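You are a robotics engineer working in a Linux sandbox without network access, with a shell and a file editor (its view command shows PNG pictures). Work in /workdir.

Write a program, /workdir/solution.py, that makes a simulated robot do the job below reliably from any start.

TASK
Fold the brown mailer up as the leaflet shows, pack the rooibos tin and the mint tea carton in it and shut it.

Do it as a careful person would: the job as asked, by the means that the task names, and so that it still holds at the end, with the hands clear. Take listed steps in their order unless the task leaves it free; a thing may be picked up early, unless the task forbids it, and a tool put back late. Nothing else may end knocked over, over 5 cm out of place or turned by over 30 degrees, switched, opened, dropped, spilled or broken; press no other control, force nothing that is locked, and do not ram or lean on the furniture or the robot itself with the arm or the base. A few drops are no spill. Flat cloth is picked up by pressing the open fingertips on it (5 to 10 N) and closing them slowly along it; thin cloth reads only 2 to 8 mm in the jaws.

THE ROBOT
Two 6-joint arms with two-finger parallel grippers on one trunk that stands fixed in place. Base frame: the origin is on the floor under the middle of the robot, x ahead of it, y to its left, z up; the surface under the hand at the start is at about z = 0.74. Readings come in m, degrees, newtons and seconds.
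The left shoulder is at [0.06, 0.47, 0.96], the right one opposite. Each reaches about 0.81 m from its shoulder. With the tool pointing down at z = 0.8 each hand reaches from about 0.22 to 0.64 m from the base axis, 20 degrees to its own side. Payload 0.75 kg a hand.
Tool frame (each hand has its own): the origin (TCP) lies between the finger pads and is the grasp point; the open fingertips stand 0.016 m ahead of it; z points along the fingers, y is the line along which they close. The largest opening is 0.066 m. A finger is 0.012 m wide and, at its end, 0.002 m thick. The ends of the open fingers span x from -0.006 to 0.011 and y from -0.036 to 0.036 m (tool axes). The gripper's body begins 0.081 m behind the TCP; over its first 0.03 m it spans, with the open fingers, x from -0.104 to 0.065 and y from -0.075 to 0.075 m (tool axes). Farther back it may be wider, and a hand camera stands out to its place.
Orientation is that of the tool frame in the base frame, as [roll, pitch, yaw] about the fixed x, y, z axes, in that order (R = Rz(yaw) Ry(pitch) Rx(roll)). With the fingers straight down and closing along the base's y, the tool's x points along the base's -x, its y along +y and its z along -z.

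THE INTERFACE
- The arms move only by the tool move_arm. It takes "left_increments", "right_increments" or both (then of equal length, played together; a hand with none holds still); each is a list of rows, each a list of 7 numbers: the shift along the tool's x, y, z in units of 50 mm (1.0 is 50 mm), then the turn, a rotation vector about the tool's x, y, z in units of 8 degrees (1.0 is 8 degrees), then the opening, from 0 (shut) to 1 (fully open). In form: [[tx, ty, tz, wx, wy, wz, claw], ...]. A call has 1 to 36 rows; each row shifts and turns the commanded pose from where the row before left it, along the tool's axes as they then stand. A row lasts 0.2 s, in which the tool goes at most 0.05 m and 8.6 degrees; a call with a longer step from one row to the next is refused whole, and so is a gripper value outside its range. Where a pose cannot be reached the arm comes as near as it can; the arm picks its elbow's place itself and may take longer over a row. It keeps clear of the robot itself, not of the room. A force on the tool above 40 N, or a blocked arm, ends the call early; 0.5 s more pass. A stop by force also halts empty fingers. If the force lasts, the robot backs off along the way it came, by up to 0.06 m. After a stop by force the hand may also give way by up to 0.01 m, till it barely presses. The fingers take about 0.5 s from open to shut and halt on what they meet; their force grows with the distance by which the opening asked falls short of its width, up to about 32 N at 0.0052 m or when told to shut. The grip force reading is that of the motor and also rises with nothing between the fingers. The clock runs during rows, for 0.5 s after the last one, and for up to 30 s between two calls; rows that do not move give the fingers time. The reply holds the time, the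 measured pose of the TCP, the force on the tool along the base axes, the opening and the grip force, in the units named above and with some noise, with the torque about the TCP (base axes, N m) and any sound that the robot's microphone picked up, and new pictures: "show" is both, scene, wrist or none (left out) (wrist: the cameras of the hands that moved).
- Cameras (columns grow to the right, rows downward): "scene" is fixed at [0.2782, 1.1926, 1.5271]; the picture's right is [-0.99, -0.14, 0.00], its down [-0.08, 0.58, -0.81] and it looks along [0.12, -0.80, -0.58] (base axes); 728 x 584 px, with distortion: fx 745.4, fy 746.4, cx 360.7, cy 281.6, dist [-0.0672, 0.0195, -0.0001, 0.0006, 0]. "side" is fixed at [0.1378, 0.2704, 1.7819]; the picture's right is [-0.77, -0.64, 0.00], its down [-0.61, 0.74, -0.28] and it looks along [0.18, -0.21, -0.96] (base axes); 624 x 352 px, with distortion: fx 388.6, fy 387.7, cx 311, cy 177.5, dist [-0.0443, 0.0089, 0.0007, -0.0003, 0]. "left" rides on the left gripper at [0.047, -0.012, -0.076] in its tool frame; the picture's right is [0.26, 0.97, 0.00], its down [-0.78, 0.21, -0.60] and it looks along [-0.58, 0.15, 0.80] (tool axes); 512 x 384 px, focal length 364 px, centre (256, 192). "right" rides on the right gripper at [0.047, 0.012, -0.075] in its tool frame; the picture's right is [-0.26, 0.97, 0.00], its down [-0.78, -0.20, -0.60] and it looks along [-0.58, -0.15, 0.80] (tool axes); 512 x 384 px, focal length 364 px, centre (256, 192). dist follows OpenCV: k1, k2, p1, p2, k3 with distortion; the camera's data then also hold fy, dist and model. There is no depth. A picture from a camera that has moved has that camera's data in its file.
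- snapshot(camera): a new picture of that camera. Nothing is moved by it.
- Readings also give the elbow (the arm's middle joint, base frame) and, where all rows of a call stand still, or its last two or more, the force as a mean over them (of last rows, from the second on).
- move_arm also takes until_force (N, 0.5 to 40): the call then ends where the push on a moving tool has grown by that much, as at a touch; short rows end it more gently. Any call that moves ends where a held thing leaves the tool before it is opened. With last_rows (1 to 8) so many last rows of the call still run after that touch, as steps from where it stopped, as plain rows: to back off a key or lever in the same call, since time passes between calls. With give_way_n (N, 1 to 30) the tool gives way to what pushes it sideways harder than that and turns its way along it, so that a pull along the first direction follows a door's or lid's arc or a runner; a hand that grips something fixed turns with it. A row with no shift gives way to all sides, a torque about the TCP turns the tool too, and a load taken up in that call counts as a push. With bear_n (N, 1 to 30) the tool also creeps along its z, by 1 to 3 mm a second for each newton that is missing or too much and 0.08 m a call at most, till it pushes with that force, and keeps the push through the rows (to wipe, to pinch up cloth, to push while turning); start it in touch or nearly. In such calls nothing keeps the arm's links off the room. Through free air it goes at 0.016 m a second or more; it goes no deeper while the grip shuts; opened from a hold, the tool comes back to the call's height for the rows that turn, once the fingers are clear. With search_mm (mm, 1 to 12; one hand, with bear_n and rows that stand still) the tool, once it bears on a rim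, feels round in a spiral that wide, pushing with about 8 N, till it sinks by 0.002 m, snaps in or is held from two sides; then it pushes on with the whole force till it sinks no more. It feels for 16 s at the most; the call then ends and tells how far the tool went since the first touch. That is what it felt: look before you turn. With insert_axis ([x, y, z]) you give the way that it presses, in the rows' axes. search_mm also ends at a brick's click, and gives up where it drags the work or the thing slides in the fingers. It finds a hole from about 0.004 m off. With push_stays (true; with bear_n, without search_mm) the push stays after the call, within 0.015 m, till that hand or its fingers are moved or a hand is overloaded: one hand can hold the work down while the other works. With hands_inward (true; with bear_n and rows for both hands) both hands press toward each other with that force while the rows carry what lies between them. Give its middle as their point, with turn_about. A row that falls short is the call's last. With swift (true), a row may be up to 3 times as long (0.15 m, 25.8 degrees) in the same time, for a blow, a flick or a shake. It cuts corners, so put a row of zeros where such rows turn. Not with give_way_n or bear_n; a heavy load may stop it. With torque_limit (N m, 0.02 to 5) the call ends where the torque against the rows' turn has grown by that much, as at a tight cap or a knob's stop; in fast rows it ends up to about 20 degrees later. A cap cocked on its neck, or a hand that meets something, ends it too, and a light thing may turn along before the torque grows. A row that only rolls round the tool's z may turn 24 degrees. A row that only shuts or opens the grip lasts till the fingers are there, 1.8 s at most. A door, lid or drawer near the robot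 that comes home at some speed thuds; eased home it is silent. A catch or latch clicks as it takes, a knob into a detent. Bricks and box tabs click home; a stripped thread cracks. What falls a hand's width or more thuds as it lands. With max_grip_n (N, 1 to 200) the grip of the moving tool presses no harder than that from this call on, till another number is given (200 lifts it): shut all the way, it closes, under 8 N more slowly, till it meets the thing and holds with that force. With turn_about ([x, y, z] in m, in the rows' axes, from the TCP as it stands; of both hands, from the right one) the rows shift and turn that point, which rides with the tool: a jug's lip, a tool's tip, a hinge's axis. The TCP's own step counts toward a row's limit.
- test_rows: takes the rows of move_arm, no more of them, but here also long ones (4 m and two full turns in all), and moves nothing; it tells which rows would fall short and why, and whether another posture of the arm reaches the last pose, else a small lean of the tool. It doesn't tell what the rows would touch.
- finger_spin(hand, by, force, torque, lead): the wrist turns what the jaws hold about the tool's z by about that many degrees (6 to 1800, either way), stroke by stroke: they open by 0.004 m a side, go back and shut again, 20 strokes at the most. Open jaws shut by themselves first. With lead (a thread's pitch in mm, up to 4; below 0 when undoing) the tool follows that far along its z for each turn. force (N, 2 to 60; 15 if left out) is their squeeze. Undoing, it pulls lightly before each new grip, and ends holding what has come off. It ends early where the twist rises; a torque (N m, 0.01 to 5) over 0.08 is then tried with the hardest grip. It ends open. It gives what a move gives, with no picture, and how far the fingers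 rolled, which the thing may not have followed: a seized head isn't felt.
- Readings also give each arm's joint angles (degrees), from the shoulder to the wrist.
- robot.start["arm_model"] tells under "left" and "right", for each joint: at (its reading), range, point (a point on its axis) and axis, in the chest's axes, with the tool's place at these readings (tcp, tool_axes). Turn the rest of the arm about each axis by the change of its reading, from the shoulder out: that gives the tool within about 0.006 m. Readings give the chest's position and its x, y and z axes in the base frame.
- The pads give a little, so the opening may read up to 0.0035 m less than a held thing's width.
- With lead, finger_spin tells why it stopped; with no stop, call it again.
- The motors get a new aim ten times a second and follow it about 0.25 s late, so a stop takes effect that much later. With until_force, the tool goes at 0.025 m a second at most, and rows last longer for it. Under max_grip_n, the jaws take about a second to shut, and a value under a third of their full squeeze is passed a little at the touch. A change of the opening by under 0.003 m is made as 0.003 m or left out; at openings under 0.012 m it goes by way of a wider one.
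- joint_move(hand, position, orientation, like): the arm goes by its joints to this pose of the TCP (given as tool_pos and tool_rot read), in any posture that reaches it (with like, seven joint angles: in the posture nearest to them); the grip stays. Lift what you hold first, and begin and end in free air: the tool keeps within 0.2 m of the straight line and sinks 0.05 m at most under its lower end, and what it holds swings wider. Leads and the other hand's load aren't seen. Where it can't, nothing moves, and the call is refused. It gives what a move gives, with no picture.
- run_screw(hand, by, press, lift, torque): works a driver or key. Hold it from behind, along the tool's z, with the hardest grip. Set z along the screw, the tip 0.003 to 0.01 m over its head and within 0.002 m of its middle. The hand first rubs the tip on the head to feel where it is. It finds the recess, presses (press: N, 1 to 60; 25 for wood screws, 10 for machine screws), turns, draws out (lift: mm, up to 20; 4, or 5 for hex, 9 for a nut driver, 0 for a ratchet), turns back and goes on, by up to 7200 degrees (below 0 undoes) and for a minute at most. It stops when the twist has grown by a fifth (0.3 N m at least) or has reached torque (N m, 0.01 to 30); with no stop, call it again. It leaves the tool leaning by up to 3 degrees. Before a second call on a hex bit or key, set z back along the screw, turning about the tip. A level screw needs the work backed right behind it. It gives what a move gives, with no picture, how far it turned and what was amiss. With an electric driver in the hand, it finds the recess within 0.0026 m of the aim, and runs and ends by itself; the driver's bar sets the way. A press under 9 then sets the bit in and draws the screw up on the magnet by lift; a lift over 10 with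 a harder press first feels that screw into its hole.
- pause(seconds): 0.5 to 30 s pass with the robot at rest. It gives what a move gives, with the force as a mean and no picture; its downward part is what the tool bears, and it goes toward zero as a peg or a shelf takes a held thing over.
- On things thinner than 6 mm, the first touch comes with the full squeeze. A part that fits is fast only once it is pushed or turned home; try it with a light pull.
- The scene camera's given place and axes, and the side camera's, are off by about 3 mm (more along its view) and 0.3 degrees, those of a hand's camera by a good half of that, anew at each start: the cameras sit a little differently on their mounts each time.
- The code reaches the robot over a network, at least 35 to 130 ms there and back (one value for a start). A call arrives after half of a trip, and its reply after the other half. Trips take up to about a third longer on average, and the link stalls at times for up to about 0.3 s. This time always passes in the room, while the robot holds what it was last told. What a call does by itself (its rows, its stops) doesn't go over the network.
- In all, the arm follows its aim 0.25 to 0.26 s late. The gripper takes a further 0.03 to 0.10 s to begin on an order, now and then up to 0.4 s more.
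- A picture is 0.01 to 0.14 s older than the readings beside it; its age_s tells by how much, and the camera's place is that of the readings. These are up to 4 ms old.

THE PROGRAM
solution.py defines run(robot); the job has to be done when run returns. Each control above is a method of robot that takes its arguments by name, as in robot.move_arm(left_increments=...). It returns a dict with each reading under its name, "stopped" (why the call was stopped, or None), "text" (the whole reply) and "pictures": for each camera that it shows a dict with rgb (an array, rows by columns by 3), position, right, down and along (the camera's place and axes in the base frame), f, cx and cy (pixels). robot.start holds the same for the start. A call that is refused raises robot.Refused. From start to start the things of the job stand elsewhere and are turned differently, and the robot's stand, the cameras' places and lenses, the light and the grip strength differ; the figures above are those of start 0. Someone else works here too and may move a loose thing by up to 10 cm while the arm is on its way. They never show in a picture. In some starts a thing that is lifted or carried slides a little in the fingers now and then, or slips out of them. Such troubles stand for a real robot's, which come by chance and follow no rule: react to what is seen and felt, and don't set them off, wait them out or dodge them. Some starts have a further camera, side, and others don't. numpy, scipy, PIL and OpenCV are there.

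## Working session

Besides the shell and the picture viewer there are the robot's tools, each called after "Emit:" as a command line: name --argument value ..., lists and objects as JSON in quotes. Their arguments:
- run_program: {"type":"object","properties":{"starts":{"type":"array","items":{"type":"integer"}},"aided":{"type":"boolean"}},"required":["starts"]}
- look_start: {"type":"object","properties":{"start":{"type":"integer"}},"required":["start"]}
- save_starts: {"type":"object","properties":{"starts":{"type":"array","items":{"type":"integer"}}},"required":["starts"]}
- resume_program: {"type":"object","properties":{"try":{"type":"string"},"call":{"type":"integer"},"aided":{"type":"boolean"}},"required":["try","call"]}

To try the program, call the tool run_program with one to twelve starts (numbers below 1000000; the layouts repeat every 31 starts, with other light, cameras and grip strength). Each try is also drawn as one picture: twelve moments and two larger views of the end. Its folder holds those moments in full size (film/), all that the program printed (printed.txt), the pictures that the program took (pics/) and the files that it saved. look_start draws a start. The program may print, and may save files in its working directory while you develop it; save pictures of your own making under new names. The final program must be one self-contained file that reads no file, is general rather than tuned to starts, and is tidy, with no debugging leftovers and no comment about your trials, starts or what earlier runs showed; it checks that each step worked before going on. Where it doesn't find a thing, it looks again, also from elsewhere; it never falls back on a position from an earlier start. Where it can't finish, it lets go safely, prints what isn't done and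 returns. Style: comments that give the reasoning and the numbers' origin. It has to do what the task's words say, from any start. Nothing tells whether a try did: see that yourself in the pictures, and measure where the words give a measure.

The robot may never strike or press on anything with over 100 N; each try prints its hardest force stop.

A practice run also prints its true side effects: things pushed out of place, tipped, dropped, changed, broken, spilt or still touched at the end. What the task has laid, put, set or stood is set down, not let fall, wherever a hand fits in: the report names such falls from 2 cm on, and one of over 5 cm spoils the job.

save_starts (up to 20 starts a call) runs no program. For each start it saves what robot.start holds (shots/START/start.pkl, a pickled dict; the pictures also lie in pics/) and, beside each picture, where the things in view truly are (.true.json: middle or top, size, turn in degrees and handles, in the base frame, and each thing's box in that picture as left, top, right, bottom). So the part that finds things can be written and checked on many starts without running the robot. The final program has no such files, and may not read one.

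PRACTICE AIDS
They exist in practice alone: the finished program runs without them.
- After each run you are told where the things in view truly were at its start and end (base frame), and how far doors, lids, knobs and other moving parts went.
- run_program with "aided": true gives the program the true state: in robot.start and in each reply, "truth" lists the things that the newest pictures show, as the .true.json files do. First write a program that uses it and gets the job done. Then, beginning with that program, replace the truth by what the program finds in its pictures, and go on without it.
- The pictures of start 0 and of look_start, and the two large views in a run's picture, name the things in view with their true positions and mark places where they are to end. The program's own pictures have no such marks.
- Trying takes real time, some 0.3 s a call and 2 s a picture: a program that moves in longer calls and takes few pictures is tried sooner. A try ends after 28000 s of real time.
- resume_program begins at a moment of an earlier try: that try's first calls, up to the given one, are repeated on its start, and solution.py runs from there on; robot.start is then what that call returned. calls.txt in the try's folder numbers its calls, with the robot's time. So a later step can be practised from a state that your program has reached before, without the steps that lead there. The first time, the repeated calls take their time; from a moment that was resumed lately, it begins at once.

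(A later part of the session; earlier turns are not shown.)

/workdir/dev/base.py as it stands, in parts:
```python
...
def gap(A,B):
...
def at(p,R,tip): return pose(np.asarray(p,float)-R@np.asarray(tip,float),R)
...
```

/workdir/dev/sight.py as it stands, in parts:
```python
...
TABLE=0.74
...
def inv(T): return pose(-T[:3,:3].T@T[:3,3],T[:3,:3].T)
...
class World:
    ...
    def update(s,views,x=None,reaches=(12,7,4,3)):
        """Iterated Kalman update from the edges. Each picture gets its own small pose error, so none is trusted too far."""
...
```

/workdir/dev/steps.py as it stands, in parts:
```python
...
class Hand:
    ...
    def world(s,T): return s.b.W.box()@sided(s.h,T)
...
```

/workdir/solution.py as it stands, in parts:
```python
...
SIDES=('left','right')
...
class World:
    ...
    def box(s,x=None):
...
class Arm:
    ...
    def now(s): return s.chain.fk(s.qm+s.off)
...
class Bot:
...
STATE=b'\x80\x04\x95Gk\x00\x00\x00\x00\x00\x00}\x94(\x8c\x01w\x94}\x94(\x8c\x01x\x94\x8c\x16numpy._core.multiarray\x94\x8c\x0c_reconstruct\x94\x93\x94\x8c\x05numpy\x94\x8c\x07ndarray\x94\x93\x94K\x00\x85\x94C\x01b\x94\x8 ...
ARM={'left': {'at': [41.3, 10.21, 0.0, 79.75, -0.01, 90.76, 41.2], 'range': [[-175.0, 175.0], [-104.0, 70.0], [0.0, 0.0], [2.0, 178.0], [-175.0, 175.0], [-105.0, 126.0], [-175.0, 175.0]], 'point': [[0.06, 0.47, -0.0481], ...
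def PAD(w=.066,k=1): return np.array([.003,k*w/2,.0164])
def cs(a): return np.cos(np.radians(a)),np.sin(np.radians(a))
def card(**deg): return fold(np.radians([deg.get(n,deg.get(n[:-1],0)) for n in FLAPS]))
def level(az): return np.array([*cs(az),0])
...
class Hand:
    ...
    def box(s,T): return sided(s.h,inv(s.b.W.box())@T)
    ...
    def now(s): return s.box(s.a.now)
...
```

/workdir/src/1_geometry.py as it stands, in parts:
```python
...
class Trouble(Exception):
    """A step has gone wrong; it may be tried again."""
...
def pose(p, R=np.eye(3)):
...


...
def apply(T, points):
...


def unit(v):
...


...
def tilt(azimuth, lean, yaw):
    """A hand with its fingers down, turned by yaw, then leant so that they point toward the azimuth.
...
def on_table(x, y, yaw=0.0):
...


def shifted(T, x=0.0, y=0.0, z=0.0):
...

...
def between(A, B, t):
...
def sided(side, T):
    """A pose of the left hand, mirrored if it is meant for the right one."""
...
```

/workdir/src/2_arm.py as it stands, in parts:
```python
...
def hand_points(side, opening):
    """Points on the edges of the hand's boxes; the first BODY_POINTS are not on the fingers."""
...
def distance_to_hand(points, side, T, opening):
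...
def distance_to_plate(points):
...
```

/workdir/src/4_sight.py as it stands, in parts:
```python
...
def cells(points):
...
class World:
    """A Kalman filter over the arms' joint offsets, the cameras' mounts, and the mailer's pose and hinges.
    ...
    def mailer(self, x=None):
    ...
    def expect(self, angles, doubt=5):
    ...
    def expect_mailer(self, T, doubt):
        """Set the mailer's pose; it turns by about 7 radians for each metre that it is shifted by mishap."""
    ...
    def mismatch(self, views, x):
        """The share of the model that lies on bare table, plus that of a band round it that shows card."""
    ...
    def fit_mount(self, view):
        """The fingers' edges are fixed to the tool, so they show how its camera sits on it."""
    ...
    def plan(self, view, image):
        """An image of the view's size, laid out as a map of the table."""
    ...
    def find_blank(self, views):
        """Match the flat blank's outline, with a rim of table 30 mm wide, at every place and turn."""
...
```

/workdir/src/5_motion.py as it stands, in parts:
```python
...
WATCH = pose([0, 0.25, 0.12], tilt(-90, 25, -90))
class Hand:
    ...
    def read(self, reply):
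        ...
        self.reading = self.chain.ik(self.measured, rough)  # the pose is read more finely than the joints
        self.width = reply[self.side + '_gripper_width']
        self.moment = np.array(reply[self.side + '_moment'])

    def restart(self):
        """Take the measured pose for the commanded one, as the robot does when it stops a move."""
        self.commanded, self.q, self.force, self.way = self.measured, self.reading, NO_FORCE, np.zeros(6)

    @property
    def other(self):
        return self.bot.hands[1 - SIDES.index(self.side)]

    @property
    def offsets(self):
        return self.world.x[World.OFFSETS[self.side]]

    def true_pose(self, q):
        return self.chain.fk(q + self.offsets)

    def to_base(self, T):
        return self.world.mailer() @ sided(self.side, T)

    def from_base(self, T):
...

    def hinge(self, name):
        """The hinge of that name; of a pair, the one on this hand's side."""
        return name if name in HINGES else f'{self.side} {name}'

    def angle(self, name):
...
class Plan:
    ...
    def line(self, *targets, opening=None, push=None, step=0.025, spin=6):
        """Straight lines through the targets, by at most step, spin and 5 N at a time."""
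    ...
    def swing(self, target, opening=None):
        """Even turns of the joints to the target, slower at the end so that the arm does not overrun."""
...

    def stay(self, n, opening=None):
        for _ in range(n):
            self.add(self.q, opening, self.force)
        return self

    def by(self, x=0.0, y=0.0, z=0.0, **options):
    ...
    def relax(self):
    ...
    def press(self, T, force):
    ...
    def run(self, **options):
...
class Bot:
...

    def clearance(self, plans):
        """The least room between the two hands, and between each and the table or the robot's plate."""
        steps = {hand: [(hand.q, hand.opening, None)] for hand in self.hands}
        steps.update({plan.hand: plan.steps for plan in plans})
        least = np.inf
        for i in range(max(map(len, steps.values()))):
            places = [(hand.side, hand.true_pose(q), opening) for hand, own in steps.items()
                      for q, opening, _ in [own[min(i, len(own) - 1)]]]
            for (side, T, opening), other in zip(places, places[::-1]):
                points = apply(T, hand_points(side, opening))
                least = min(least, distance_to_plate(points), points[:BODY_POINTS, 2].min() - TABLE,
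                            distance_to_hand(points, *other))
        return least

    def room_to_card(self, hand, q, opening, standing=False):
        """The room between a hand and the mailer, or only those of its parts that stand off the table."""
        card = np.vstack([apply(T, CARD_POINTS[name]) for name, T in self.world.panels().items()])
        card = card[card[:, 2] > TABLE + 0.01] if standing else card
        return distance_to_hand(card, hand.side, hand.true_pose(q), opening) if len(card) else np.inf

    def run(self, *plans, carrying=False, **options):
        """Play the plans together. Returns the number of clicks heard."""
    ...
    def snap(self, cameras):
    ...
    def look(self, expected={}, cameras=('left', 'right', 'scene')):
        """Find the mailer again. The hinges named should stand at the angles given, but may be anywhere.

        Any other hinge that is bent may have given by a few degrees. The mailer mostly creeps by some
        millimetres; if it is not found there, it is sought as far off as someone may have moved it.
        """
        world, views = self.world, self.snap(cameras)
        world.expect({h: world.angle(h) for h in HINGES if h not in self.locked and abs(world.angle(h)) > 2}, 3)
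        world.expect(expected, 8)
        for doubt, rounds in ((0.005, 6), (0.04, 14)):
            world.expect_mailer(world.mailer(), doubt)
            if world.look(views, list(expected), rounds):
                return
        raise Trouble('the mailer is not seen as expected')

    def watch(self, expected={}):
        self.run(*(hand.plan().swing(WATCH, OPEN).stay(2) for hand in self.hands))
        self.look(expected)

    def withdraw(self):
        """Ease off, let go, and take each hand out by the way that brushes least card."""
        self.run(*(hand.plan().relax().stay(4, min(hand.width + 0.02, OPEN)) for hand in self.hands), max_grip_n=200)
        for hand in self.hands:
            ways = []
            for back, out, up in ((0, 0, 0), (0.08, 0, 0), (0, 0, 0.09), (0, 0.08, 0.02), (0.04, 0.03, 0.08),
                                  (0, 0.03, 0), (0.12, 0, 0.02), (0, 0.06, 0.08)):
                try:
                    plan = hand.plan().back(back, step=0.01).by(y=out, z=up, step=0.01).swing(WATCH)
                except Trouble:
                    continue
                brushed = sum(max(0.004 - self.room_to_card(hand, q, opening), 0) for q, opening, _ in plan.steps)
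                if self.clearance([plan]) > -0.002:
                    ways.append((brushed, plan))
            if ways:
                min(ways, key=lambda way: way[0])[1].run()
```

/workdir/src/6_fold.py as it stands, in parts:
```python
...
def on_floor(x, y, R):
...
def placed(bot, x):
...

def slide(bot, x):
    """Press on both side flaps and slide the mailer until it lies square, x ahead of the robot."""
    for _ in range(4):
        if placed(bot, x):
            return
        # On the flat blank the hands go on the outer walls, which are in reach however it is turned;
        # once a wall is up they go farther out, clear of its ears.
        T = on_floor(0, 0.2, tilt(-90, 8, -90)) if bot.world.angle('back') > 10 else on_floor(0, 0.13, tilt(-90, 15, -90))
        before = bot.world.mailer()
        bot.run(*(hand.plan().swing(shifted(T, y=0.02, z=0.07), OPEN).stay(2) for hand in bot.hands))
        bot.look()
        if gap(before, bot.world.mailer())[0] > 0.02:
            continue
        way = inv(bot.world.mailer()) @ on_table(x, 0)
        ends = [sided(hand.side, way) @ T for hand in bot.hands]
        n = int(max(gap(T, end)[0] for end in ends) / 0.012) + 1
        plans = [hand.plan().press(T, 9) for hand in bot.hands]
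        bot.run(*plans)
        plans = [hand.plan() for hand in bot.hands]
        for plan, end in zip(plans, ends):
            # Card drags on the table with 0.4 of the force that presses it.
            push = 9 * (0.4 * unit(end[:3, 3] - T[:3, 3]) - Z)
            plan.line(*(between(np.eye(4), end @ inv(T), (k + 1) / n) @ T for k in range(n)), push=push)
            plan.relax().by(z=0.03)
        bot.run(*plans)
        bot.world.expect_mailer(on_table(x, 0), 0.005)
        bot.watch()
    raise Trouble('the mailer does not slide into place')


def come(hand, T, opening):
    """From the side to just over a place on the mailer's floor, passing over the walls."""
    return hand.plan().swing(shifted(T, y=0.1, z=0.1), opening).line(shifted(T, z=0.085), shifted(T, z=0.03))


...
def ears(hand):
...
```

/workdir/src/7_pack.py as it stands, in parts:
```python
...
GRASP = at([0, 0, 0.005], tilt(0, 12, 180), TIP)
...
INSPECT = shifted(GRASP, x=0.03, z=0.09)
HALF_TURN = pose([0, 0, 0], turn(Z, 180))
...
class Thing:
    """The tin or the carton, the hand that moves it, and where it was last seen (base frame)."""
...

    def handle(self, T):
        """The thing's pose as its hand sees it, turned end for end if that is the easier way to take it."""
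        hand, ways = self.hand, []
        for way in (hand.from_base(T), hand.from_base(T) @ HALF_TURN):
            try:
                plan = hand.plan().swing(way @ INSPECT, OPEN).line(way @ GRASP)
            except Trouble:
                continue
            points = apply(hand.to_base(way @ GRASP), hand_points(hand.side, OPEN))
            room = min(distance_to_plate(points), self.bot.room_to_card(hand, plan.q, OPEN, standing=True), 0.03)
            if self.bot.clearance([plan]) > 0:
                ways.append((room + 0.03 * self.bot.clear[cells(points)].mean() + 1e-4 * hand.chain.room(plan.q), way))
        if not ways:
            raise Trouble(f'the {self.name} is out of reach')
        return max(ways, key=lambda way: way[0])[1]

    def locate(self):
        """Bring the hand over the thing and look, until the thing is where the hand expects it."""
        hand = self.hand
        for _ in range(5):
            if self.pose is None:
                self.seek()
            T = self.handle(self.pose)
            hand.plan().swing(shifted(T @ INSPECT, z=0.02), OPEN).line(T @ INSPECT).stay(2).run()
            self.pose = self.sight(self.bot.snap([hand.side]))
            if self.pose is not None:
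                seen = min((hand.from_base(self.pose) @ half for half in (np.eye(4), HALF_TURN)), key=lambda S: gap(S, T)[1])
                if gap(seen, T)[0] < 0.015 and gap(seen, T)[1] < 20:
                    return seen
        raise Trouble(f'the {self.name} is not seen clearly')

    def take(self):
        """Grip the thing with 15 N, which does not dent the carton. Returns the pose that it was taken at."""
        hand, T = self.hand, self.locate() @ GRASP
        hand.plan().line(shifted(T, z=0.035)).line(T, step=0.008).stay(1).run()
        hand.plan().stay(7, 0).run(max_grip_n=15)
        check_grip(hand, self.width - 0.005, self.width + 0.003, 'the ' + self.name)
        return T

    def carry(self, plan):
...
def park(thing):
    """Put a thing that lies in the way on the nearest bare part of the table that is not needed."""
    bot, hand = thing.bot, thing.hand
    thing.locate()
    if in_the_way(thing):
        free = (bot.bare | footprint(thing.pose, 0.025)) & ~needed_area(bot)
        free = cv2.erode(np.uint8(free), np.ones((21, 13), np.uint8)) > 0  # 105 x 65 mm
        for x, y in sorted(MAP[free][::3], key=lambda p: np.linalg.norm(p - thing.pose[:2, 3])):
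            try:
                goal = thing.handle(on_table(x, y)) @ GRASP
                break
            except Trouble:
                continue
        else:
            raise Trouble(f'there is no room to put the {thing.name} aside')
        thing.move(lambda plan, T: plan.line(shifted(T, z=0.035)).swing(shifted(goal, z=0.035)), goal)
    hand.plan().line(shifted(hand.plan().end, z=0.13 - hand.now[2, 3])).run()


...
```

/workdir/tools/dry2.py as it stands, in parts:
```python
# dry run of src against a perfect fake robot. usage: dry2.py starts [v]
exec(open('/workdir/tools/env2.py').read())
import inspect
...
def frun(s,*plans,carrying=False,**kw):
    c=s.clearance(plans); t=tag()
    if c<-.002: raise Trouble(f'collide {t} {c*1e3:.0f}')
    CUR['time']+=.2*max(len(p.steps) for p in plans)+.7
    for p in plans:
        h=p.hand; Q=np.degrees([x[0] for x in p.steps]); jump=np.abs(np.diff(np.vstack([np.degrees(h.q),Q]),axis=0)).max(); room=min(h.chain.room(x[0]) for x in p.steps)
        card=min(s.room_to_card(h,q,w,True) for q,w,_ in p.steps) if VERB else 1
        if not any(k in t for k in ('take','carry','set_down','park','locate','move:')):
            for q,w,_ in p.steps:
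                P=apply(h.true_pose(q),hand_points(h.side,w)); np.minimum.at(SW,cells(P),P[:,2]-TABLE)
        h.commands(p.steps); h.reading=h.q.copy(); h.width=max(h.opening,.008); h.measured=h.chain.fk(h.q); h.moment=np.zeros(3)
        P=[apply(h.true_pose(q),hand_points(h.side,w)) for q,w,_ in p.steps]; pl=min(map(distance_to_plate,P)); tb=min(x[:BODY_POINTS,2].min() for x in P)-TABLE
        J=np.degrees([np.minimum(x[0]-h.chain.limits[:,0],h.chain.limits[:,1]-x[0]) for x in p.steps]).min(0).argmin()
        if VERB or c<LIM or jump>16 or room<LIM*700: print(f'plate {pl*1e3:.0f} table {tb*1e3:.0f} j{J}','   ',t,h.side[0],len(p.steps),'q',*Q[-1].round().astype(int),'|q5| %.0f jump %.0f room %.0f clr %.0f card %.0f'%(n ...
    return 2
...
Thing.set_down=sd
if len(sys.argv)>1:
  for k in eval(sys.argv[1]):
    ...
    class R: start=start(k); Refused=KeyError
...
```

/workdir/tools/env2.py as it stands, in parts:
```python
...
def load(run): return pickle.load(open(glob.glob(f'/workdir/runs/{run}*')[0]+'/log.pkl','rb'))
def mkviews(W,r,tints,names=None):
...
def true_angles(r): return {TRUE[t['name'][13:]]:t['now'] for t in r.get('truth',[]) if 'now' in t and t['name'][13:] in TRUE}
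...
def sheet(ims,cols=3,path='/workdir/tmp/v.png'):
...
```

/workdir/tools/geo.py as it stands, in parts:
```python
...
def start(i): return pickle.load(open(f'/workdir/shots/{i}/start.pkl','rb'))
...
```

```bash
cd /workdir; cat > tmp/m1.py <<'E'
exec(open('/workdir/tools/env2.py').read())
ims=[]
for k in (26,12,19,30,16,22):
    r=start(k); W=World(r); V=mkviews(W,r,{},('scene','side'))
    im=np.zeros((*MAP.shape[:2],3),np.float32)
    for v in V:
        p=W.plan(v,v.picture['rgb'][...,::-1]); g=W.plan(v,v.table|v.card)>.5
        im=np.where((g|(im.sum(2)==0))[...,None],p,im)
    im=cv2.resize(np.uint8(255*(im/255)**.7),None,fx=2,fy=2)
    for a,b,w in WORK_AREA: cv2.rectangle(im,(int((-w+.75)*400),int((a+.15)*400)),(int((w+.75)*400),int((b+.15)*400)),(0,255,255),1)
    im=im[110:400][::-1,::-1].copy(); cv2.putText(im,str(k),(5,20),0,.7,(0,0,255),2); ims.append(im)
sheet(ims,2)
E
python3 tmp/m1.py
```

```text
(no output)
```

View /workdir/tmp/v.png

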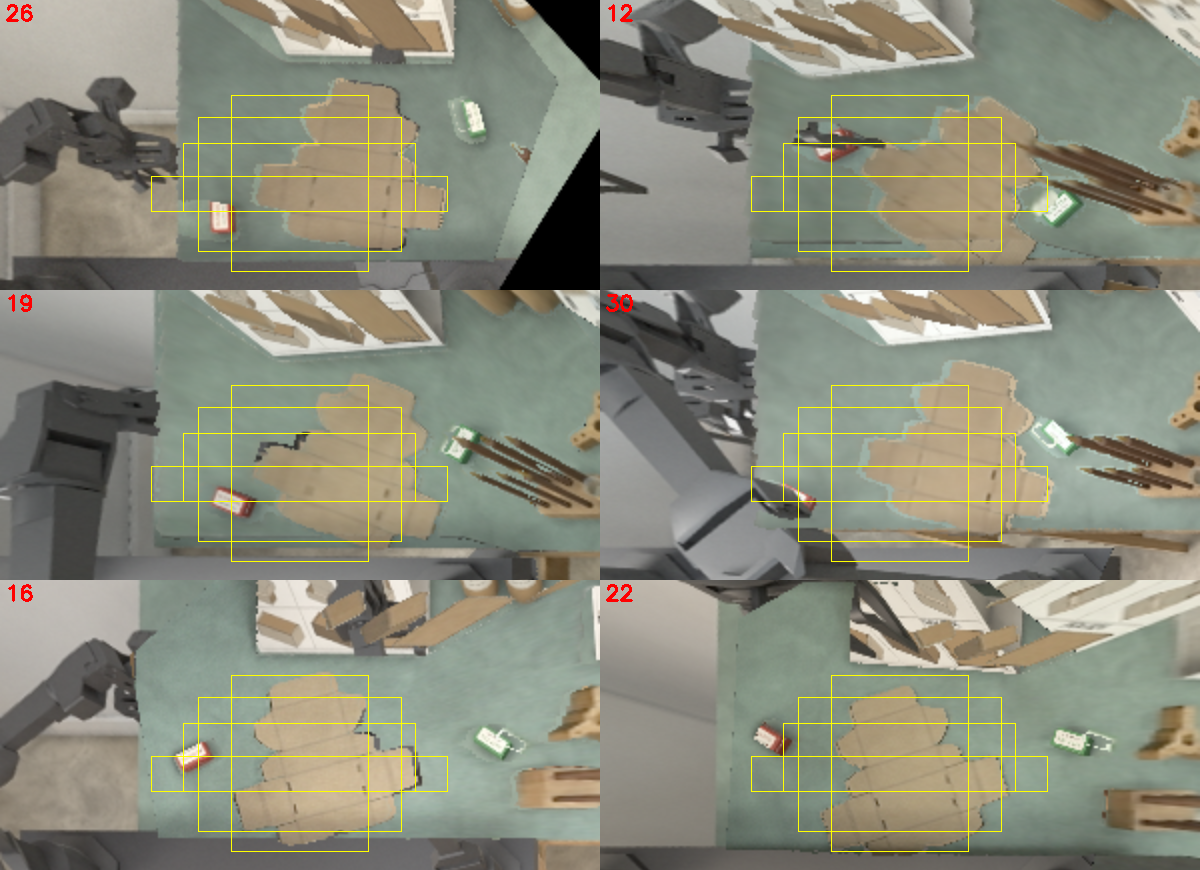

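```bash
cd /workdir; python3 - <<'E'
s=open('src/6_fold.py').read()
i=s.index("def slide(bot, x):"); j=s.index("def come(hand")
s=s[:i]+'''def sliding_grip(hand, goal):
    """Where the hand presses to slide the mailer, and the poses that then take the mailer to the goal.

    On the flat blank it tries the outer wall and then the back ear, since the blank may lie far aside or
    with a corner at the robot's plate. Once a wall is up it goes farther out, clear of the ears.
    """
    flat = hand.angle('back') < 10
    way = sided(hand.side, inv(hand.world.mailer()) @ goal)
    for x, y in ((0, 0.13), (0.02, 0.2), (0.085, 0.12), (0.15, 0.07)) if flat else ((0, 0.2), (0.015, 0.2)):
        T = on_floor(x, y, tilt(-90, 15 if flat else 8, -90))
        try:
            if hand.bot.clearance([hand.plan().swing(shifted(T, z=0.07), OPEN).line(T, way @ T)], alone=True) > 0.012:
                return T, way
        except Trouble:
            pass
    raise Trouble(f'the {hand.side} hand cannot get at the mailer')


def slide(bot, x):
    """Press on both side flaps and slide the mailer until it lies square, x ahead of the robot."""
    goal = on_table(x, 0)
    for _ in range(4):
        if placed(bot, x):
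            return
        before = bot.world.mailer()
        bot.run(*(hand.plan().swing(shifted(sliding_grip(hand, goal)[0], z=0.07), OPEN).stay(2) for hand in bot.hands))
        bot.look()
        if gap(before, bot.world.mailer())[0] > 0.02:
            continue
        grips = [sliding_grip(hand, goal) for hand in bot.hands]
        bot.run(*(hand.plan().press(T, 9) for hand, (T, _) in zip(bot.hands, grips)))
        n, plans = int(max(gap(T, way @ T)[0] for T, way in grips) / 0.012) + 1, []
        for hand, (T, way) in zip(bot.hands, grips):
            # Card drags on the table with 0.4 of the force that presses it.
            push = 9 * (0.4 * unit((way @ T - T)[:3, 3]) - Z)
            path = [between(np.eye(4), way, (k + 1) / n) @ T for k in range(n)]
            plans.append(hand.plan().line(*path, push=push).relax().by(z=0.03))
        bot.run(*plans)
        bot.world.expect_mailer(goal, 0.005)
        bot.watch()
    raise Trouble('the mailer does not slide into place')


'''+s[j:]
open('src/6_fold.py','w').write(s)

s=open('src/5_motion.py').read()
i=s.index("    def clearance(self"); j=s.index("    def room_to_card")
s=s[:i]+'''    def clearance(self, plans, alone=False):
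        """The least room between a hand and the table, the robot's plate or (unless alone) the other hand."""
        steps = {hand: [(hand.q, hand.opening, None)] for hand in self.hands}
        steps.update({plan.hand: plan.steps for plan in plans})
        least = np.inf
        for i in range(max(map(len, steps.values()))):
            places = {hand: (hand.side, hand.true_pose(q), opening) for hand, own in steps.items()
                      for q, opening, _ in [own[min(i, len(own) - 1)]]}
            for hand, (side, T, opening) in places.items():
                points = apply(T, hand_points(side, opening))
                if any(plan.hand is hand for plan in plans):
                    least = min(least, distance_to_plate(points), points[:BODY_POINTS, 2].min() - TABLE)
                if not alone:
                    least = min(least, distance_to_hand(points, *places[hand.other]))
        return least

'''+s[j:]
open('src/5_motion.py','w').write(s)

s=open('src/7_pack.py').read()
i=s.index("    def handle(self, T)"); j=s.index("    def locate(self)")
s=s[:i]+'''    def handle(self, T):
        """The thing's pose as its hand sees it, turned end for end if that is the easier way to take it."""
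        hand, ways = self.hand, []
        for way in (hand.from_base(T), hand.from_base(T) @ HALF_TURN):
            try:
                plan = hand.plan().swing(way @ INSPECT, OPEN).line(way @ GRASP)
            except Trouble:
                continue
            room = min(self.room_to_plate(way), self.bot.room_to_card(hand, plan.q, OPEN, standing=True), 0.03)
            clear = self.bot.clear[cells(apply(hand.to_base(way @ GRASP), hand_points(hand.side, OPEN)))].mean()
            ways.append((room + 0.03 * clear + 1e-4 * hand.chain.room(plan.q), way))
        if not ways:
            raise Trouble(f'the {self.name} is out of reach')
        return max(ways, key=lambda way: way[0])[1]

    def room_to_plate(self, T):
        return distance_to_plate(apply(self.hand.to_base(T @ GRASP), hand_points(self.hand.side, OPEN)))

    def draw_out(self):
        """A thing too near the robot's plate for the jaws is slid 45 mm away, with a fingertip on it."""
        hand = self.hand
        T = at(self.pose[:3, 3] + GOODS_HEIGHT * Z, tilt(180, 15, 0), TIP)
        plan = hand.plan().swing(hand.from_base(shifted(T, z=0.07)), 0).press(hand.from_base(T), 6)
        plan.line(hand.from_base(shifted(T, x=0.045)), step=0.008).relax().by(z=0.07).run()
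        self.pose = shifted(self.pose, x=0.045)

'''+s[j:]
s=s.replace('''        hand, T = self.hand, self.locate() @ GRASP
''','''        hand, T = self.hand, self.locate()
        if self.room_to_plate(T) < 0.01:
            self.draw_out()
            T = self.locate()
        T = T @ GRASP
''')
s=s.replace('''            try:
                goal = thing.handle(on_table(x, y)) @ GRASP
                break
            except Trouble:
                continue
''','''            try:
                goal = thing.handle(on_table(x, y)) @ GRASP
            except Trouble:
                continue
            if thing.room_to_plate(goal @ inv(GRASP)) > 0.02:
                break
''')
open('src/7_pack.py','w').write(s)
s=open('tools/dry2.py').read()
s=s.replace("if len(sys.argv)>1:","""_do=Thing.draw_out
def do(s): _do(s); CUR[s.name]=s.pose; print('  ',s.name,'drawn')
Thing.draw_out=do
if len(sys.argv)>1:""").replace("'locate','move:'","'locate','move:','draw_out'")
open('tools/dry2.py','w').write(s)
E
cat > tools/dryall.sh <<'E'
cd /workdir; export OPENBLAS_NUM_THREADS=1
(python3 tools/dry2.py "range(0,16)" > tmp/d1.txt 2>&1 &  python3 tools/dry2.py "range(16,31)" > tmp/d2.txt 2>&1; wait); cat tmp/d1.txt tmp/d2.txt | cut -c1-150 | uniq | tr '\n' '~' | sed 's/~   time[^~]*//g; s/~done[^~]*/ OK/g; s/~   rooibos tin/ tin/g; s/~   mint tea carton/ mint/g' | tr '~' '\n'
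E
sh tools/dryall.sh
```

```text
start 0 mint -> [ 0.265 -0.285] -180 OK
start 1 tin -> [0.26  0.285] 180 OK
start 2 tin -> [0.35 0.4 ] 0 mint -> [ 0.54  -0.285] -180
trouble: the left hand cannot get at the mailer
not done, with all that follows it: roll the right wall in (it has not held after four tries)
start 3 tin -> [0.49 0.32] 180 OK
start 4 tin -> [0.48 0.32] 0
trouble: the right hand cannot get at the mailer
not done, with all that follows it: roll the right wall in (it has not held after four tries)
start 5 tin -> [0.265 0.295] 180 OK
start 6 tin -> [0.37 0.4 ] 180 mint -> [ 0.265 -0.315] -180 OK
start 7 tin -> [0.245 0.285] 180
plate 1 table 160 j2     locate:77/park:148 r 12 q 47 1 135 -10 54 -35 |q5| 20 jump 6 room 37 clr 1 card 1000 mint drawn mint -> [ 0.25  -0.285] -180
trouble: the right hand cannot get at the mailer
not done, with all that follows it: roll the right wall in (it has not held after four tries)
start 8 mint -> [ 0.265 -0.32 ] -180 tin drawn OK
start 9 tin -> [0.46  0.345] 180 mint -> [ 0.46 -0.32] 0 OK
start 10 tin -> [0.265 0.29 ] 180 mint -> [ 0.34 -0.41] -180 OK
start 11 mint -> [ 0.46 -0.32] -180 OK
start 12 tin -> [0.54 0.29] 0 OK
start 13 tin -> [0.375 0.4  ] 0 mint -> [ 0.46  -0.325] -180 OK
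start 14 mint -> [ 0.395 -0.4  ] -180
trouble: the right hand cannot get at the mailer
not done, with all that follows it: roll the right wall in (it has not held after four tries)
start 15 tin -> [0.475 0.32 ] 0 OK
start 16 tin -> [0.46  0.325] 180 OK
start 17 tin -> [0.265 0.295] 180 mint -> [ 0.46  -0.325] -180 OK
start 18 tin -> [0.38 0.4 ] 180 mint -> [ 0.46  -0.325] -180 OK
start 19 tin -> [0.265 0.285] 180 OK
start 20 mint -> [ 0.26  -0.285] -180 OK
start 21 tin -> [0.265 0.29 ] 180 mint -> [ 0.46 -0.33] -180 OK
start 22 tin -> [0.465 0.325] 180
trouble: the left hand cannot get at the mailer
not done, with all that follows it: roll the right wall in (it has not held after four tries)
start 23 tin -> [0.54  0.285] 180 mint -> [ 0.265 -0.295] -180 OK
start 24 mint -> [ 0.335 -0.405] -180
trouble: the right hand cannot get at the mailer
not done, with all that follows it: roll the right wall in (it has not held after four tries)
start 25 mint -> [ 0.265 -0.315] -180 OK
start 26 tin -> [0.61  0.205] 0 OK
start 27 tin -> [0.265 0.32 ] 180 mint -> [ 0.475 -0.32 ] 0
trouble: the left hand cannot get at the mailer
not done, with all that follows it: roll the right wall in (it has not held after four tries)
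start 28 tin -> [0.38 0.4 ] 180 mint -> [ 0.48 -0.32] -180 OK
start 29 tin -> [0.3 0.4] 180 mint -> [ 0.26  -0.285] -180
trouble: the right hand cannot get at the mailer
not done, with all that follows it: roll the right wall in (it has not held after four tries)
start 30 tin -> [0.465 0.32 ] 180 OK
```

```bash
cd /workdir; python3 - <<'E'
import re
s=open('src/5_motion.py').read()
s=s.replace('''    def hinge(self, name):''','''    @property
    def post(self):
        """Where the hand watches from. It follows the mailer, but not its turn and not far aside."""
        x, y = self.world.mailer()[:2, 3]
        return self.from_base(on_table(max(x, 0.31), np.clip(y, -0.05, 0.05)) @ sided(self.side, WATCH))

    def hinge(self, name):''')
s=s.replace('''    def stay(self, n, opening=None):''','''    def retire(self):
        return self.swing(self.hand.post, OPEN)

    def stay(self, n, opening=None):''')
s=s.replace(".swing(WATCH, OPEN)",".retire()").replace("step=0.01).swing(WATCH)","step=0.01).swing(hand.post)")
open('src/5_motion.py','w').write(s)
for f in ('6_fold','7_pack'):
    s=open(f'src/{f}.py').read()
    s=s.replace(".swing(WATCH, OPEN)",".retire()").replace(".swing(WATCH)",".retire()")
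    open(f'src/{f}.py','w').write(s)
E
grep -n "WATCH" src/*.py; sh tools/dryall.sh | grep -v OK
```

```text
src/5_motion.py:8:WATCH = pose([0, 0.25, 0.12], tilt(-90, 25, -90))
src/5_motion.py:57:        return self.from_base(on_table(max(x, 0.31), np.clip(y, -0.05, 0.05)) @ sided(self.side, WATCH))
```

```bash
cd /workdir; ls runs/074_start18/pics | head -5; df -h . | tail -1
cat > dev/hook.py <<'E'


# ===== development hook =====
import sys, pickle, inspect, traceback, time, base64, zlib
DEV=dict(n=0,log=[],last={},what='')
_TRUE={'front wall':'front','back wall':'back','lid':'lid','lid flap':'tuck','tuck flap':'tuck'}
for _s in SIDES: _TRUE.update({f'{_s} front ear':_s+' front ear',f'{_s} back ear':_s+' back ear',f'{_s} lid wing':_s+' wing',f'{_s} outer wall':_s+' outer',f'{_s} wall top':_s+' top',f'{_s} inner wall':_s+' inner'})
def _short(h): return h.replace('left ','L').replace('right ','R').replace('ront ','').replace('ack ','')
def _tag(): return [f.function for f in inspect.stack(0)[2:9] if f.function not in ('run','_run','attempt','<lambda>','<module>','<genexpr>','<listcomp>','call','_call','_one','snap','_attempt','_look') and not f.function.startswith('_')][:2]
def _truth(r):
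    T={t['name']:t for t in r.get('truth',[])}; m=T.get('brown mailer')
    return (None if m is None else (m['centre'][0]*1e3,m['centre'][1]*1e3,m['yaw']+90,m['tilt'])),{_TRUE[k[13:]]:t['now'] for k,t in T.items() if k[13:] in _TRUE and 'now' in t},T
def _changes(r):
    m,A,T=_truth(r); out=''; L=DEV['last']
    for n in GOODS:
        if n in T:
            p=(T[n]['centre'][0]*1e3,T[n]['centre'][1]*1e3,T[n]['centre'][2]*1e3-749,T[n]['yaw'])
            if n not in L or max(abs(np.subtract(p,L[n])))>3: out+=f' {n[:4]}(%.0f %.0f %.0f %.0f)'%p; L[n]=p
    if m and ('m' not in L or max(abs(np.subtract(m,L['m'])))>1.6): out+=' box(%.0f %.0f %.0f)'%m[:3]+(f' TILT{m[3]:.0f}' if m[3]>1 else ''); L['m']=m
    for h,a in A.items():
        if abs(a-L.get(h,0))>2: out+=f' {_short(h)}={a:.0f}'; L[h]=a
    return out
_call0=Bot.call
def _one(s,control,tag,kw):
    r=_call0(s,control,**kw); DEV['n']+=1
    lean=dict(r); lean['pictures']={k:{a:b for a,b in p.items() if a!='rgb'} for k,p in r.get('pictures',{}).items()}
    DEV['log'].append(dict(n=DEV['n'],tag=tag,r=lean,control=control,x=s.world.x.copy(),kw={k:v for k,v in kw.items() if 'incr' not in k})); return r
def _call(s,control,**kw):
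    tag='<'.join(_tag()); rows={k:v for k,v in kw.items() if 'incr' in k}; spy=[k for f,k in SPY.items() if f in tag]
    n=len(next(iter(rows.values()))) if rows else 1; k=spy[0] if spy and rows else 36; heard=''
    for i in range(0,n,k):
        r=_one(s,control,tag,{**kw,**{a:v[i:i+k] for a,v in rows.items()},**({'show':'both'} if spy and rows else {})}); heard+=r.get('heard','')+' '; line=''
        for h in s.hands:
            if h.side+'_increments' in rows:
                e=h.now[:3,3]-h.from_base(h.true_pose(h.q))[:3,3]; line+=f' {h.side[0]} '+' '.join('%.0f'%v for v in h.now[:3,3]*1e3)+(' e '+' '.join('%.0f'%v for v in e*1e3) if .003<abs(e).max() and n<36 and i+k>=n else '')+f' w{h.width*1e3:.1f}'
        odd={a:v for a,v in r.items() if not a.startswith(('left_','right_','chest')) and a not in ('clock','text','pictures','truth','stopped') and 'allow a turn' not in a}
        c=_changes(r)
        if line or c or odd: print(f"#{DEV['n']} {tag}{line}"+(' |'+c if c else '')+(f' ODD {odd}'[:230] if odd else ''))
        if r['stopped']:
            if i: r['stopped']=re.sub(r'row (\d+)',lambda m:f'row {int(m.group(1))+i}',r['stopped'])
            break
    r['heard']=heard; return r
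Bot.call=_call
_wlook=World.look
def _look(s,views,hinges=(),rounds=8):
    before=(s.x.copy(),s.P.copy()); t=time.process_time(); ok=_wlook(s,views,hinges,rounds); m,A={},{}
    for l in DEV['log'][-len(views):]: a,b,_=_truth(l['r']); m=a or m; A.update(b)
    p=s.x[s.MAILER]*[1e3,1e3,57.3]
    print(f"  look {'ok' if ok else 'FAILED'} {'+'.join(v.name[:2] for v in views)} mis {s.mismatch(views,s.x):.2f} {time.process_time()-t:.0f}s box(%.0f %.0f %.0f)"%tuple(p)+(' err(%.0f %.0f %.0f)'%tuple(p-m[:3]) if m else ''),*[f'{_short(h)}={s.angle(h):.0f}'+(f'/{A[h]:.0f}' if h in A else '') for h in HINGES if h in hinges or abs(s.angle(h)-A.get(h,s.angle(h)))>5])
    if DEV['log']: DEV['log'][-1].setdefault('looks',[]).append(dict(before=before,after=s.x.copy(),hinges=list(hinges),rounds=rounds,ok=ok,views=[(v.name,v.q,v.width,v.n) for v in views],tints=dict(DEV['bot'].tints)))
    return ok
World.look=_look
_view0=Bot.view
def _view(s,name,picture): v=_view0(s,name,picture); v.n=DEV['n']; return v
Bot.view=_view
_HAND=('commanded','q','force','way','opening')
def _state(b): return dict(n=DEV['n'],what=DEV['what'],x=b.world.x.copy(),P=b.world.P.copy(),bot={k:v for k,v in b.__dict__.items() if k not in ('robot','world','hands','left','right','views','things')},hands=[{k:getattr(h,k) for k in _HAND} for h in b.hands],things=[{k:(v.side if k=='hand' and v else v) for k,v in t.__dict__.items() if k!='bot'} for t in b.things])
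_attempt0=attempt
def attempt(bot,step,expected):
    print(f"== {DEV['what']} from #{DEV['n']} t={DEV['log'][-1]['r']['clock'] if DEV['log'] else 0:.0f}")
    if DEV['log']: DEV['log'][-1]['state']=zlib.compress(pickle.dumps(_state(bot)))
    _attempt0(bot,step,expected); sys.stdout.flush()
_stages0=stages
def stages(bot):
    DEV['bot']=bot; skip=None
    if STATE:
        S=pickle.loads(zlib.decompress(base64.b64decode(STATE))); DEV['n']=S['n']; skip=S['what']; bot.world.x,bot.world.P=S['x'],S['P']; bot.__dict__.update(S['bot'])
        for h,d in zip(bot.hands,S['hands']): h.__dict__.update(d)
        for t,d in zip(bot.things,S['things']): t.__dict__.update(d); t.hand=d['hand'] and bot.hands[SIDES.index(d['hand'])]
    for stage in _stages0(bot):
        if skip and stage[0]!=skip: continue
        skip=None; DEV['what']=stage[0]
        if UNTIL and UNTIL in stage[0]:
            if DEV['log']: DEV['log'][-1]['state']=zlib.compress(pickle.dumps(_state(bot)))
            print(f"== stop before {stage[0]} at #{DEV['n']}"); return
        yield stage
_run0=run
def run(robot):
    old=sys.stdout; sys.stdout=open('out.txt','w'); t=time.time()
    if STATE: robot.start.setdefault('arm_model',ARM); robot.start.setdefault('pictures',{})
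    try: _run0(robot)
    except Exception as e: print('EXC',repr(e)[:200],[f'{f.name}:{f.lineno}' for f in traceback.extract_tb(e.__traceback__)][1:8])
    finally:
        print('real',time.strftime('%H:%M:%S',time.gmtime(t)),round(time.time()-t)); pickle.dump(DEV['log'],open('log.pkl','wb')); sys.stdout.close(); sys.stdout=old
E
cat > tools/build.py <<'E'
# build.py [final] [resume=RUN:CALL] [spy=func:rows,...] [until=text] [extra=file]
import sys,glob,pickle,base64
A=dict((a.split('=',1)+[''])[:2] for a in sys.argv[1:])
src=''.join(open(f).read() for f in sorted(glob.glob('/workdir/src/[1-8]_*.py')))
if 'final' not in A:
    st=arm=None
    if 'resume' in A:
        run,n=A['resume'].split(':'); R=glob.glob(f'/workdir/runs/{run}*')[0]
        st=base64.b64encode([l for l in pickle.load(open(R+'/log.pkl','rb')) if l['n']==int(n)][0]['state']).decode()
        arm=pickle.load(open(f"/workdir/shots/{int(R.split('start')[1].split('_')[0])%31}/start.pkl",'rb'))['arm_model']
    spy={k:int(v) for k,v in (x.split(':') for x in A.get('spy','').split(',') if x)}
    if 'extra' in A: src+='\n'+open(A['extra']).read()
    src+=open('/workdir/dev/hook.py').read()+f"STATE={st!r}\nARM={arm!r}\nSPY={spy!r}\nUNTIL={A.get('until')!r}\n"
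compile(src,'solution.py','exec'); open('/workdir/solution.py','w').write(src)
E
python3 tools/build.py until="lift the front" && echo ok
```

```text
055_right.json
055_right.png
055_scene.json
055_scene.png
056_left.json
/dev/vda        252G  5.2G   76G   7% /
ok
```

```bash
cd /workdir; cat > tmp/s2.py <<'E'
exec(open('/workdir/tools/env2.py').read())
rng=np.random.default_rng(1)
sh=lambda h:h.replace('left ','L').replace('right ','R').replace('ront ','').replace('ack ','')
for run in ('044','063','064','065','066','072','073'):
    L=load(run); W=World(start(18)); tints={}; mkviews(W,start(18),tints); A={}
    for l in L:
        r=l['r']; A.update(true_angles(r))
        if l['tag'] not in ('watch','off','turn') or len(r['pictures'])<3: continue
        w=pickle.loads(l['state'])['w']; W.x,W.P=w['x'].copy(),w['P'].copy(); V=mkviews(W,r,tints); tp=true_pose(r)
        if tp is None: tp=W.x[36:39].copy()
        old={h:W.angle(h) for h in HINGES}; T={h:A.get(h,old[h]) for h in HINGES}
        bent=[h for h in HINGES if T[h]>20]; ex=list(rng.permutation(bent)[:2])
        W.expect({h:T[h]+rng.normal(0,2) for h in HINGES if abs(T[h])>2},3); W.expect({h:T[h]+rng.normal(0,8) for h in ex},8)
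        far=l['n']%3==0; W.x[36:39]+=rng.normal(0,1,3)*([.05,.05,.15] if far else [.004,.004,.03]); t=time.time(); d0=(W.x[36:39]-tp)*[1e3,1e3,57.3]
        for doubt,rounds in ((.005,6),(.04,14)):
            W.expect_mailer(W.mailer(),doubt); ok=W.look(V,ex,rounds)
            if ok: break
        print(run,l['n'],l['tag'],ok,doubt,f'{W.mismatch(V,W.x):.2f} {time.time()-t:.0f}s',d0.round().astype(int),((W.x[36:39]-tp)*[1e3,1e3,57.3]).round().astype(int),*[f'{"*"*(h in ex)}{sh(h)}={W.angle(h):.0f}/{T[h]:.0f}' for h in HINGES if h in ex or abs(W.angle(h)-T[h])>5],flush=True)
E
python3 tmp/s2.py
```

```text
044 13 turn True 0.005 0.05 1s [ 2 -5  2] [1 0 0] *Lwing=24/26
044 32 watch True 0.005 0.01 1s [ 0  0 -1] [ 0 -2  0] *back=90/89
044 52 watch True 0.005 0.04 2s [-2  4  1] [-1 -2  0] *front=65/64 *back=83/81
064 43 watch True 0.005 0.06 2s [-5 -3  4] [ 0 -1  0] *back=83/84
064 57 watch True 0.005 0.09 2s [-48  -6   0] [-2 -2  0] *front=88/87 *back=83/82
064 61 off True 0.005 0.03 2s [ 4  0 -3] [ 0 -1  0] *front=87/87 *back=82/80
064 79 watch True 0.005 0.05 2s [ 0  4 -1] [-1 -1  0] *front=87/87 *back=87/85
064 130 watch True 0.005 0.05 2s [ 0 -4  0] [ 0 -1  0] *front=87/88 *Rtop=90/92
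064 162 watch True 0.005 0.05 2s [  0 -37   4] [-1 -2  0] *back=90/89 *Lbear=97/90
072 217 turn True 0.005 0.00 2s [-1 -5  2] [-2 -1  0] *lid=43/42 *Router=90/90
072 228 off True 0.005 0.03 2s [-29 -59   5] [  0 -12   0] *Ltop=120/87 *Router=105/90
073 55 watch False 0.04 0.41 5s [ 3 -7 -1] [ 3 -7 -1] front=76/0 *back=100/77
```

```bash
cd /workdir; python3 - <<'E'
s=open('src/5_motion.py').read()
i=s.index("        world, views = self.world, self.snap(cameras)"); j=s.index("    def watch(self")
s=s[:i]+'''        world, views = self.world, self.snap(cameras)
        free, before = [hinge for hinge in HINGES if hinge not in self.locked], world.mailer()
        world.expect({hinge: world.angle(hinge) for hinge in free if abs(world.angle(hinge)) > 2}, 3)
        world.expect(expected, 8)
        for doubt, hinges in ((0.005, expected), (0.04, expected), (0.005, free), (0.04, free)):
            world.expect({hinge: world.angle(hinge) for hinge in hinges}, 8)
            world.expect_mailer(before, doubt)
            if world.look(views, hinges, 6 if doubt < 0.01 else 14):
                if gap(before, world.mailer())[0] > 0.012:  # a fit from far off is rough
                    world.expect_mailer(world.mailer(), 0.005)
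                    world.look(views, hinges)
                return
        raise Trouble('the mailer is not seen as expected')

'''+s[j:]
open('src/5_motion.py','w').write(s)
E
cat > tmp/s3.py <<'E'
exec(open('/workdir/tools/env2.py').read())
L=load('073'); W=World(start(18)); tints={}; mkviews(W,start(18),tints); l=[l for l in L if l['n']==55][0]
w=pickle.loads(l['state'])['w']; W.x,W.P=w['x'].copy(),w['P'].copy(); V=mkviews(W,l['r'],tints); W.expect({'front':86,'back':82},8); W.expect_mailer(W.mailer(),.005)
print(W.look(V,['front','back']),W.angle('front'),W.angle('back'),W.mismatch(V,W.x))
for run,k in (('022',18),('013',23)):
    L=load(run); r=start(k); W=World(r); tints={}; V=mkviews(W,r,tints)
    for v in V:
        if v.name in SIDES: W.fit_mount(v)
    F=[v for v in V if v.name not in SIDES]; W.find_blank(F); W.look(F)
    for l in L[:6]:
        for v in mkviews(W,l['r'],tints,SIDES): t=time.time(); print(W.look([v]),f'{W.mismatch([v],W.x):.2f} {time.time()-t:.0f}s',end=' | ')
    x=pickle.loads(L[5]['state'])['w']['x']; print(); print(np.degrees(W.x[np.r_[0:6,12:18]]).round(1)); print(np.degrees(x[np.r_[0:6,12:18]]).round(1))
E
python3 tmp/s3.py
```

```text
True -0.17127753522110814 77.87221051928873 0.08334511125995042
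True 0.00 0s | True 0.00 0s | True 0.00 0s | True 0.00 0s | True 0.01 0s | True 0.01 0s | True 0.00 0s | True 0.00 0s | True 0.00 0s | True 0.00 0s | True 0.00 0s | True 0.00 0s | 
[ 0.6  0.2 -0.2 -0.7 -0.1  1.9  0.9  0.1  0.2 -2.3 -0.3 -2. ]
[ 0.6  0.2 -0.2 -0.7 -0.1  1.9  0.9  0.1  0.2 -2.3 -0.4 -2. ]
True 0.01 0s | True 0.02 0s | True 0.00 0s | True 0.00 0s | True 0.00 0s | True 0.01 0s | True 0.01 0s | True 0.01 0s | True 0.00 0s | True 0.00 0s | True 0.00 0s | True 0.00 0s | 
[ 0.5  0.8 -0.9 -4.   2.  -0.5  0.3 -0.1  0.3  2.2 -3.1  4.1]
[ 0.5  0.8 -0.9 -4.   1.9 -0.5  0.3 -0.1  0.3  2.2 -3.1  4.1]
```

```bash
cd /workdir; python3 tools/build.py; cat > tools/s.sh <<'E'
# s.sh RUNPREFIX [grep-pattern] : short summaries
for R in /workdir/runs/$1*; do echo "## $(basename $R)"; grep -E "${2:-^==|trouble|done|EXC|ODD|FAILED|real}" $R/out.txt | cut -c1-${3:-170}; done
E
```

```text
(no output)
```

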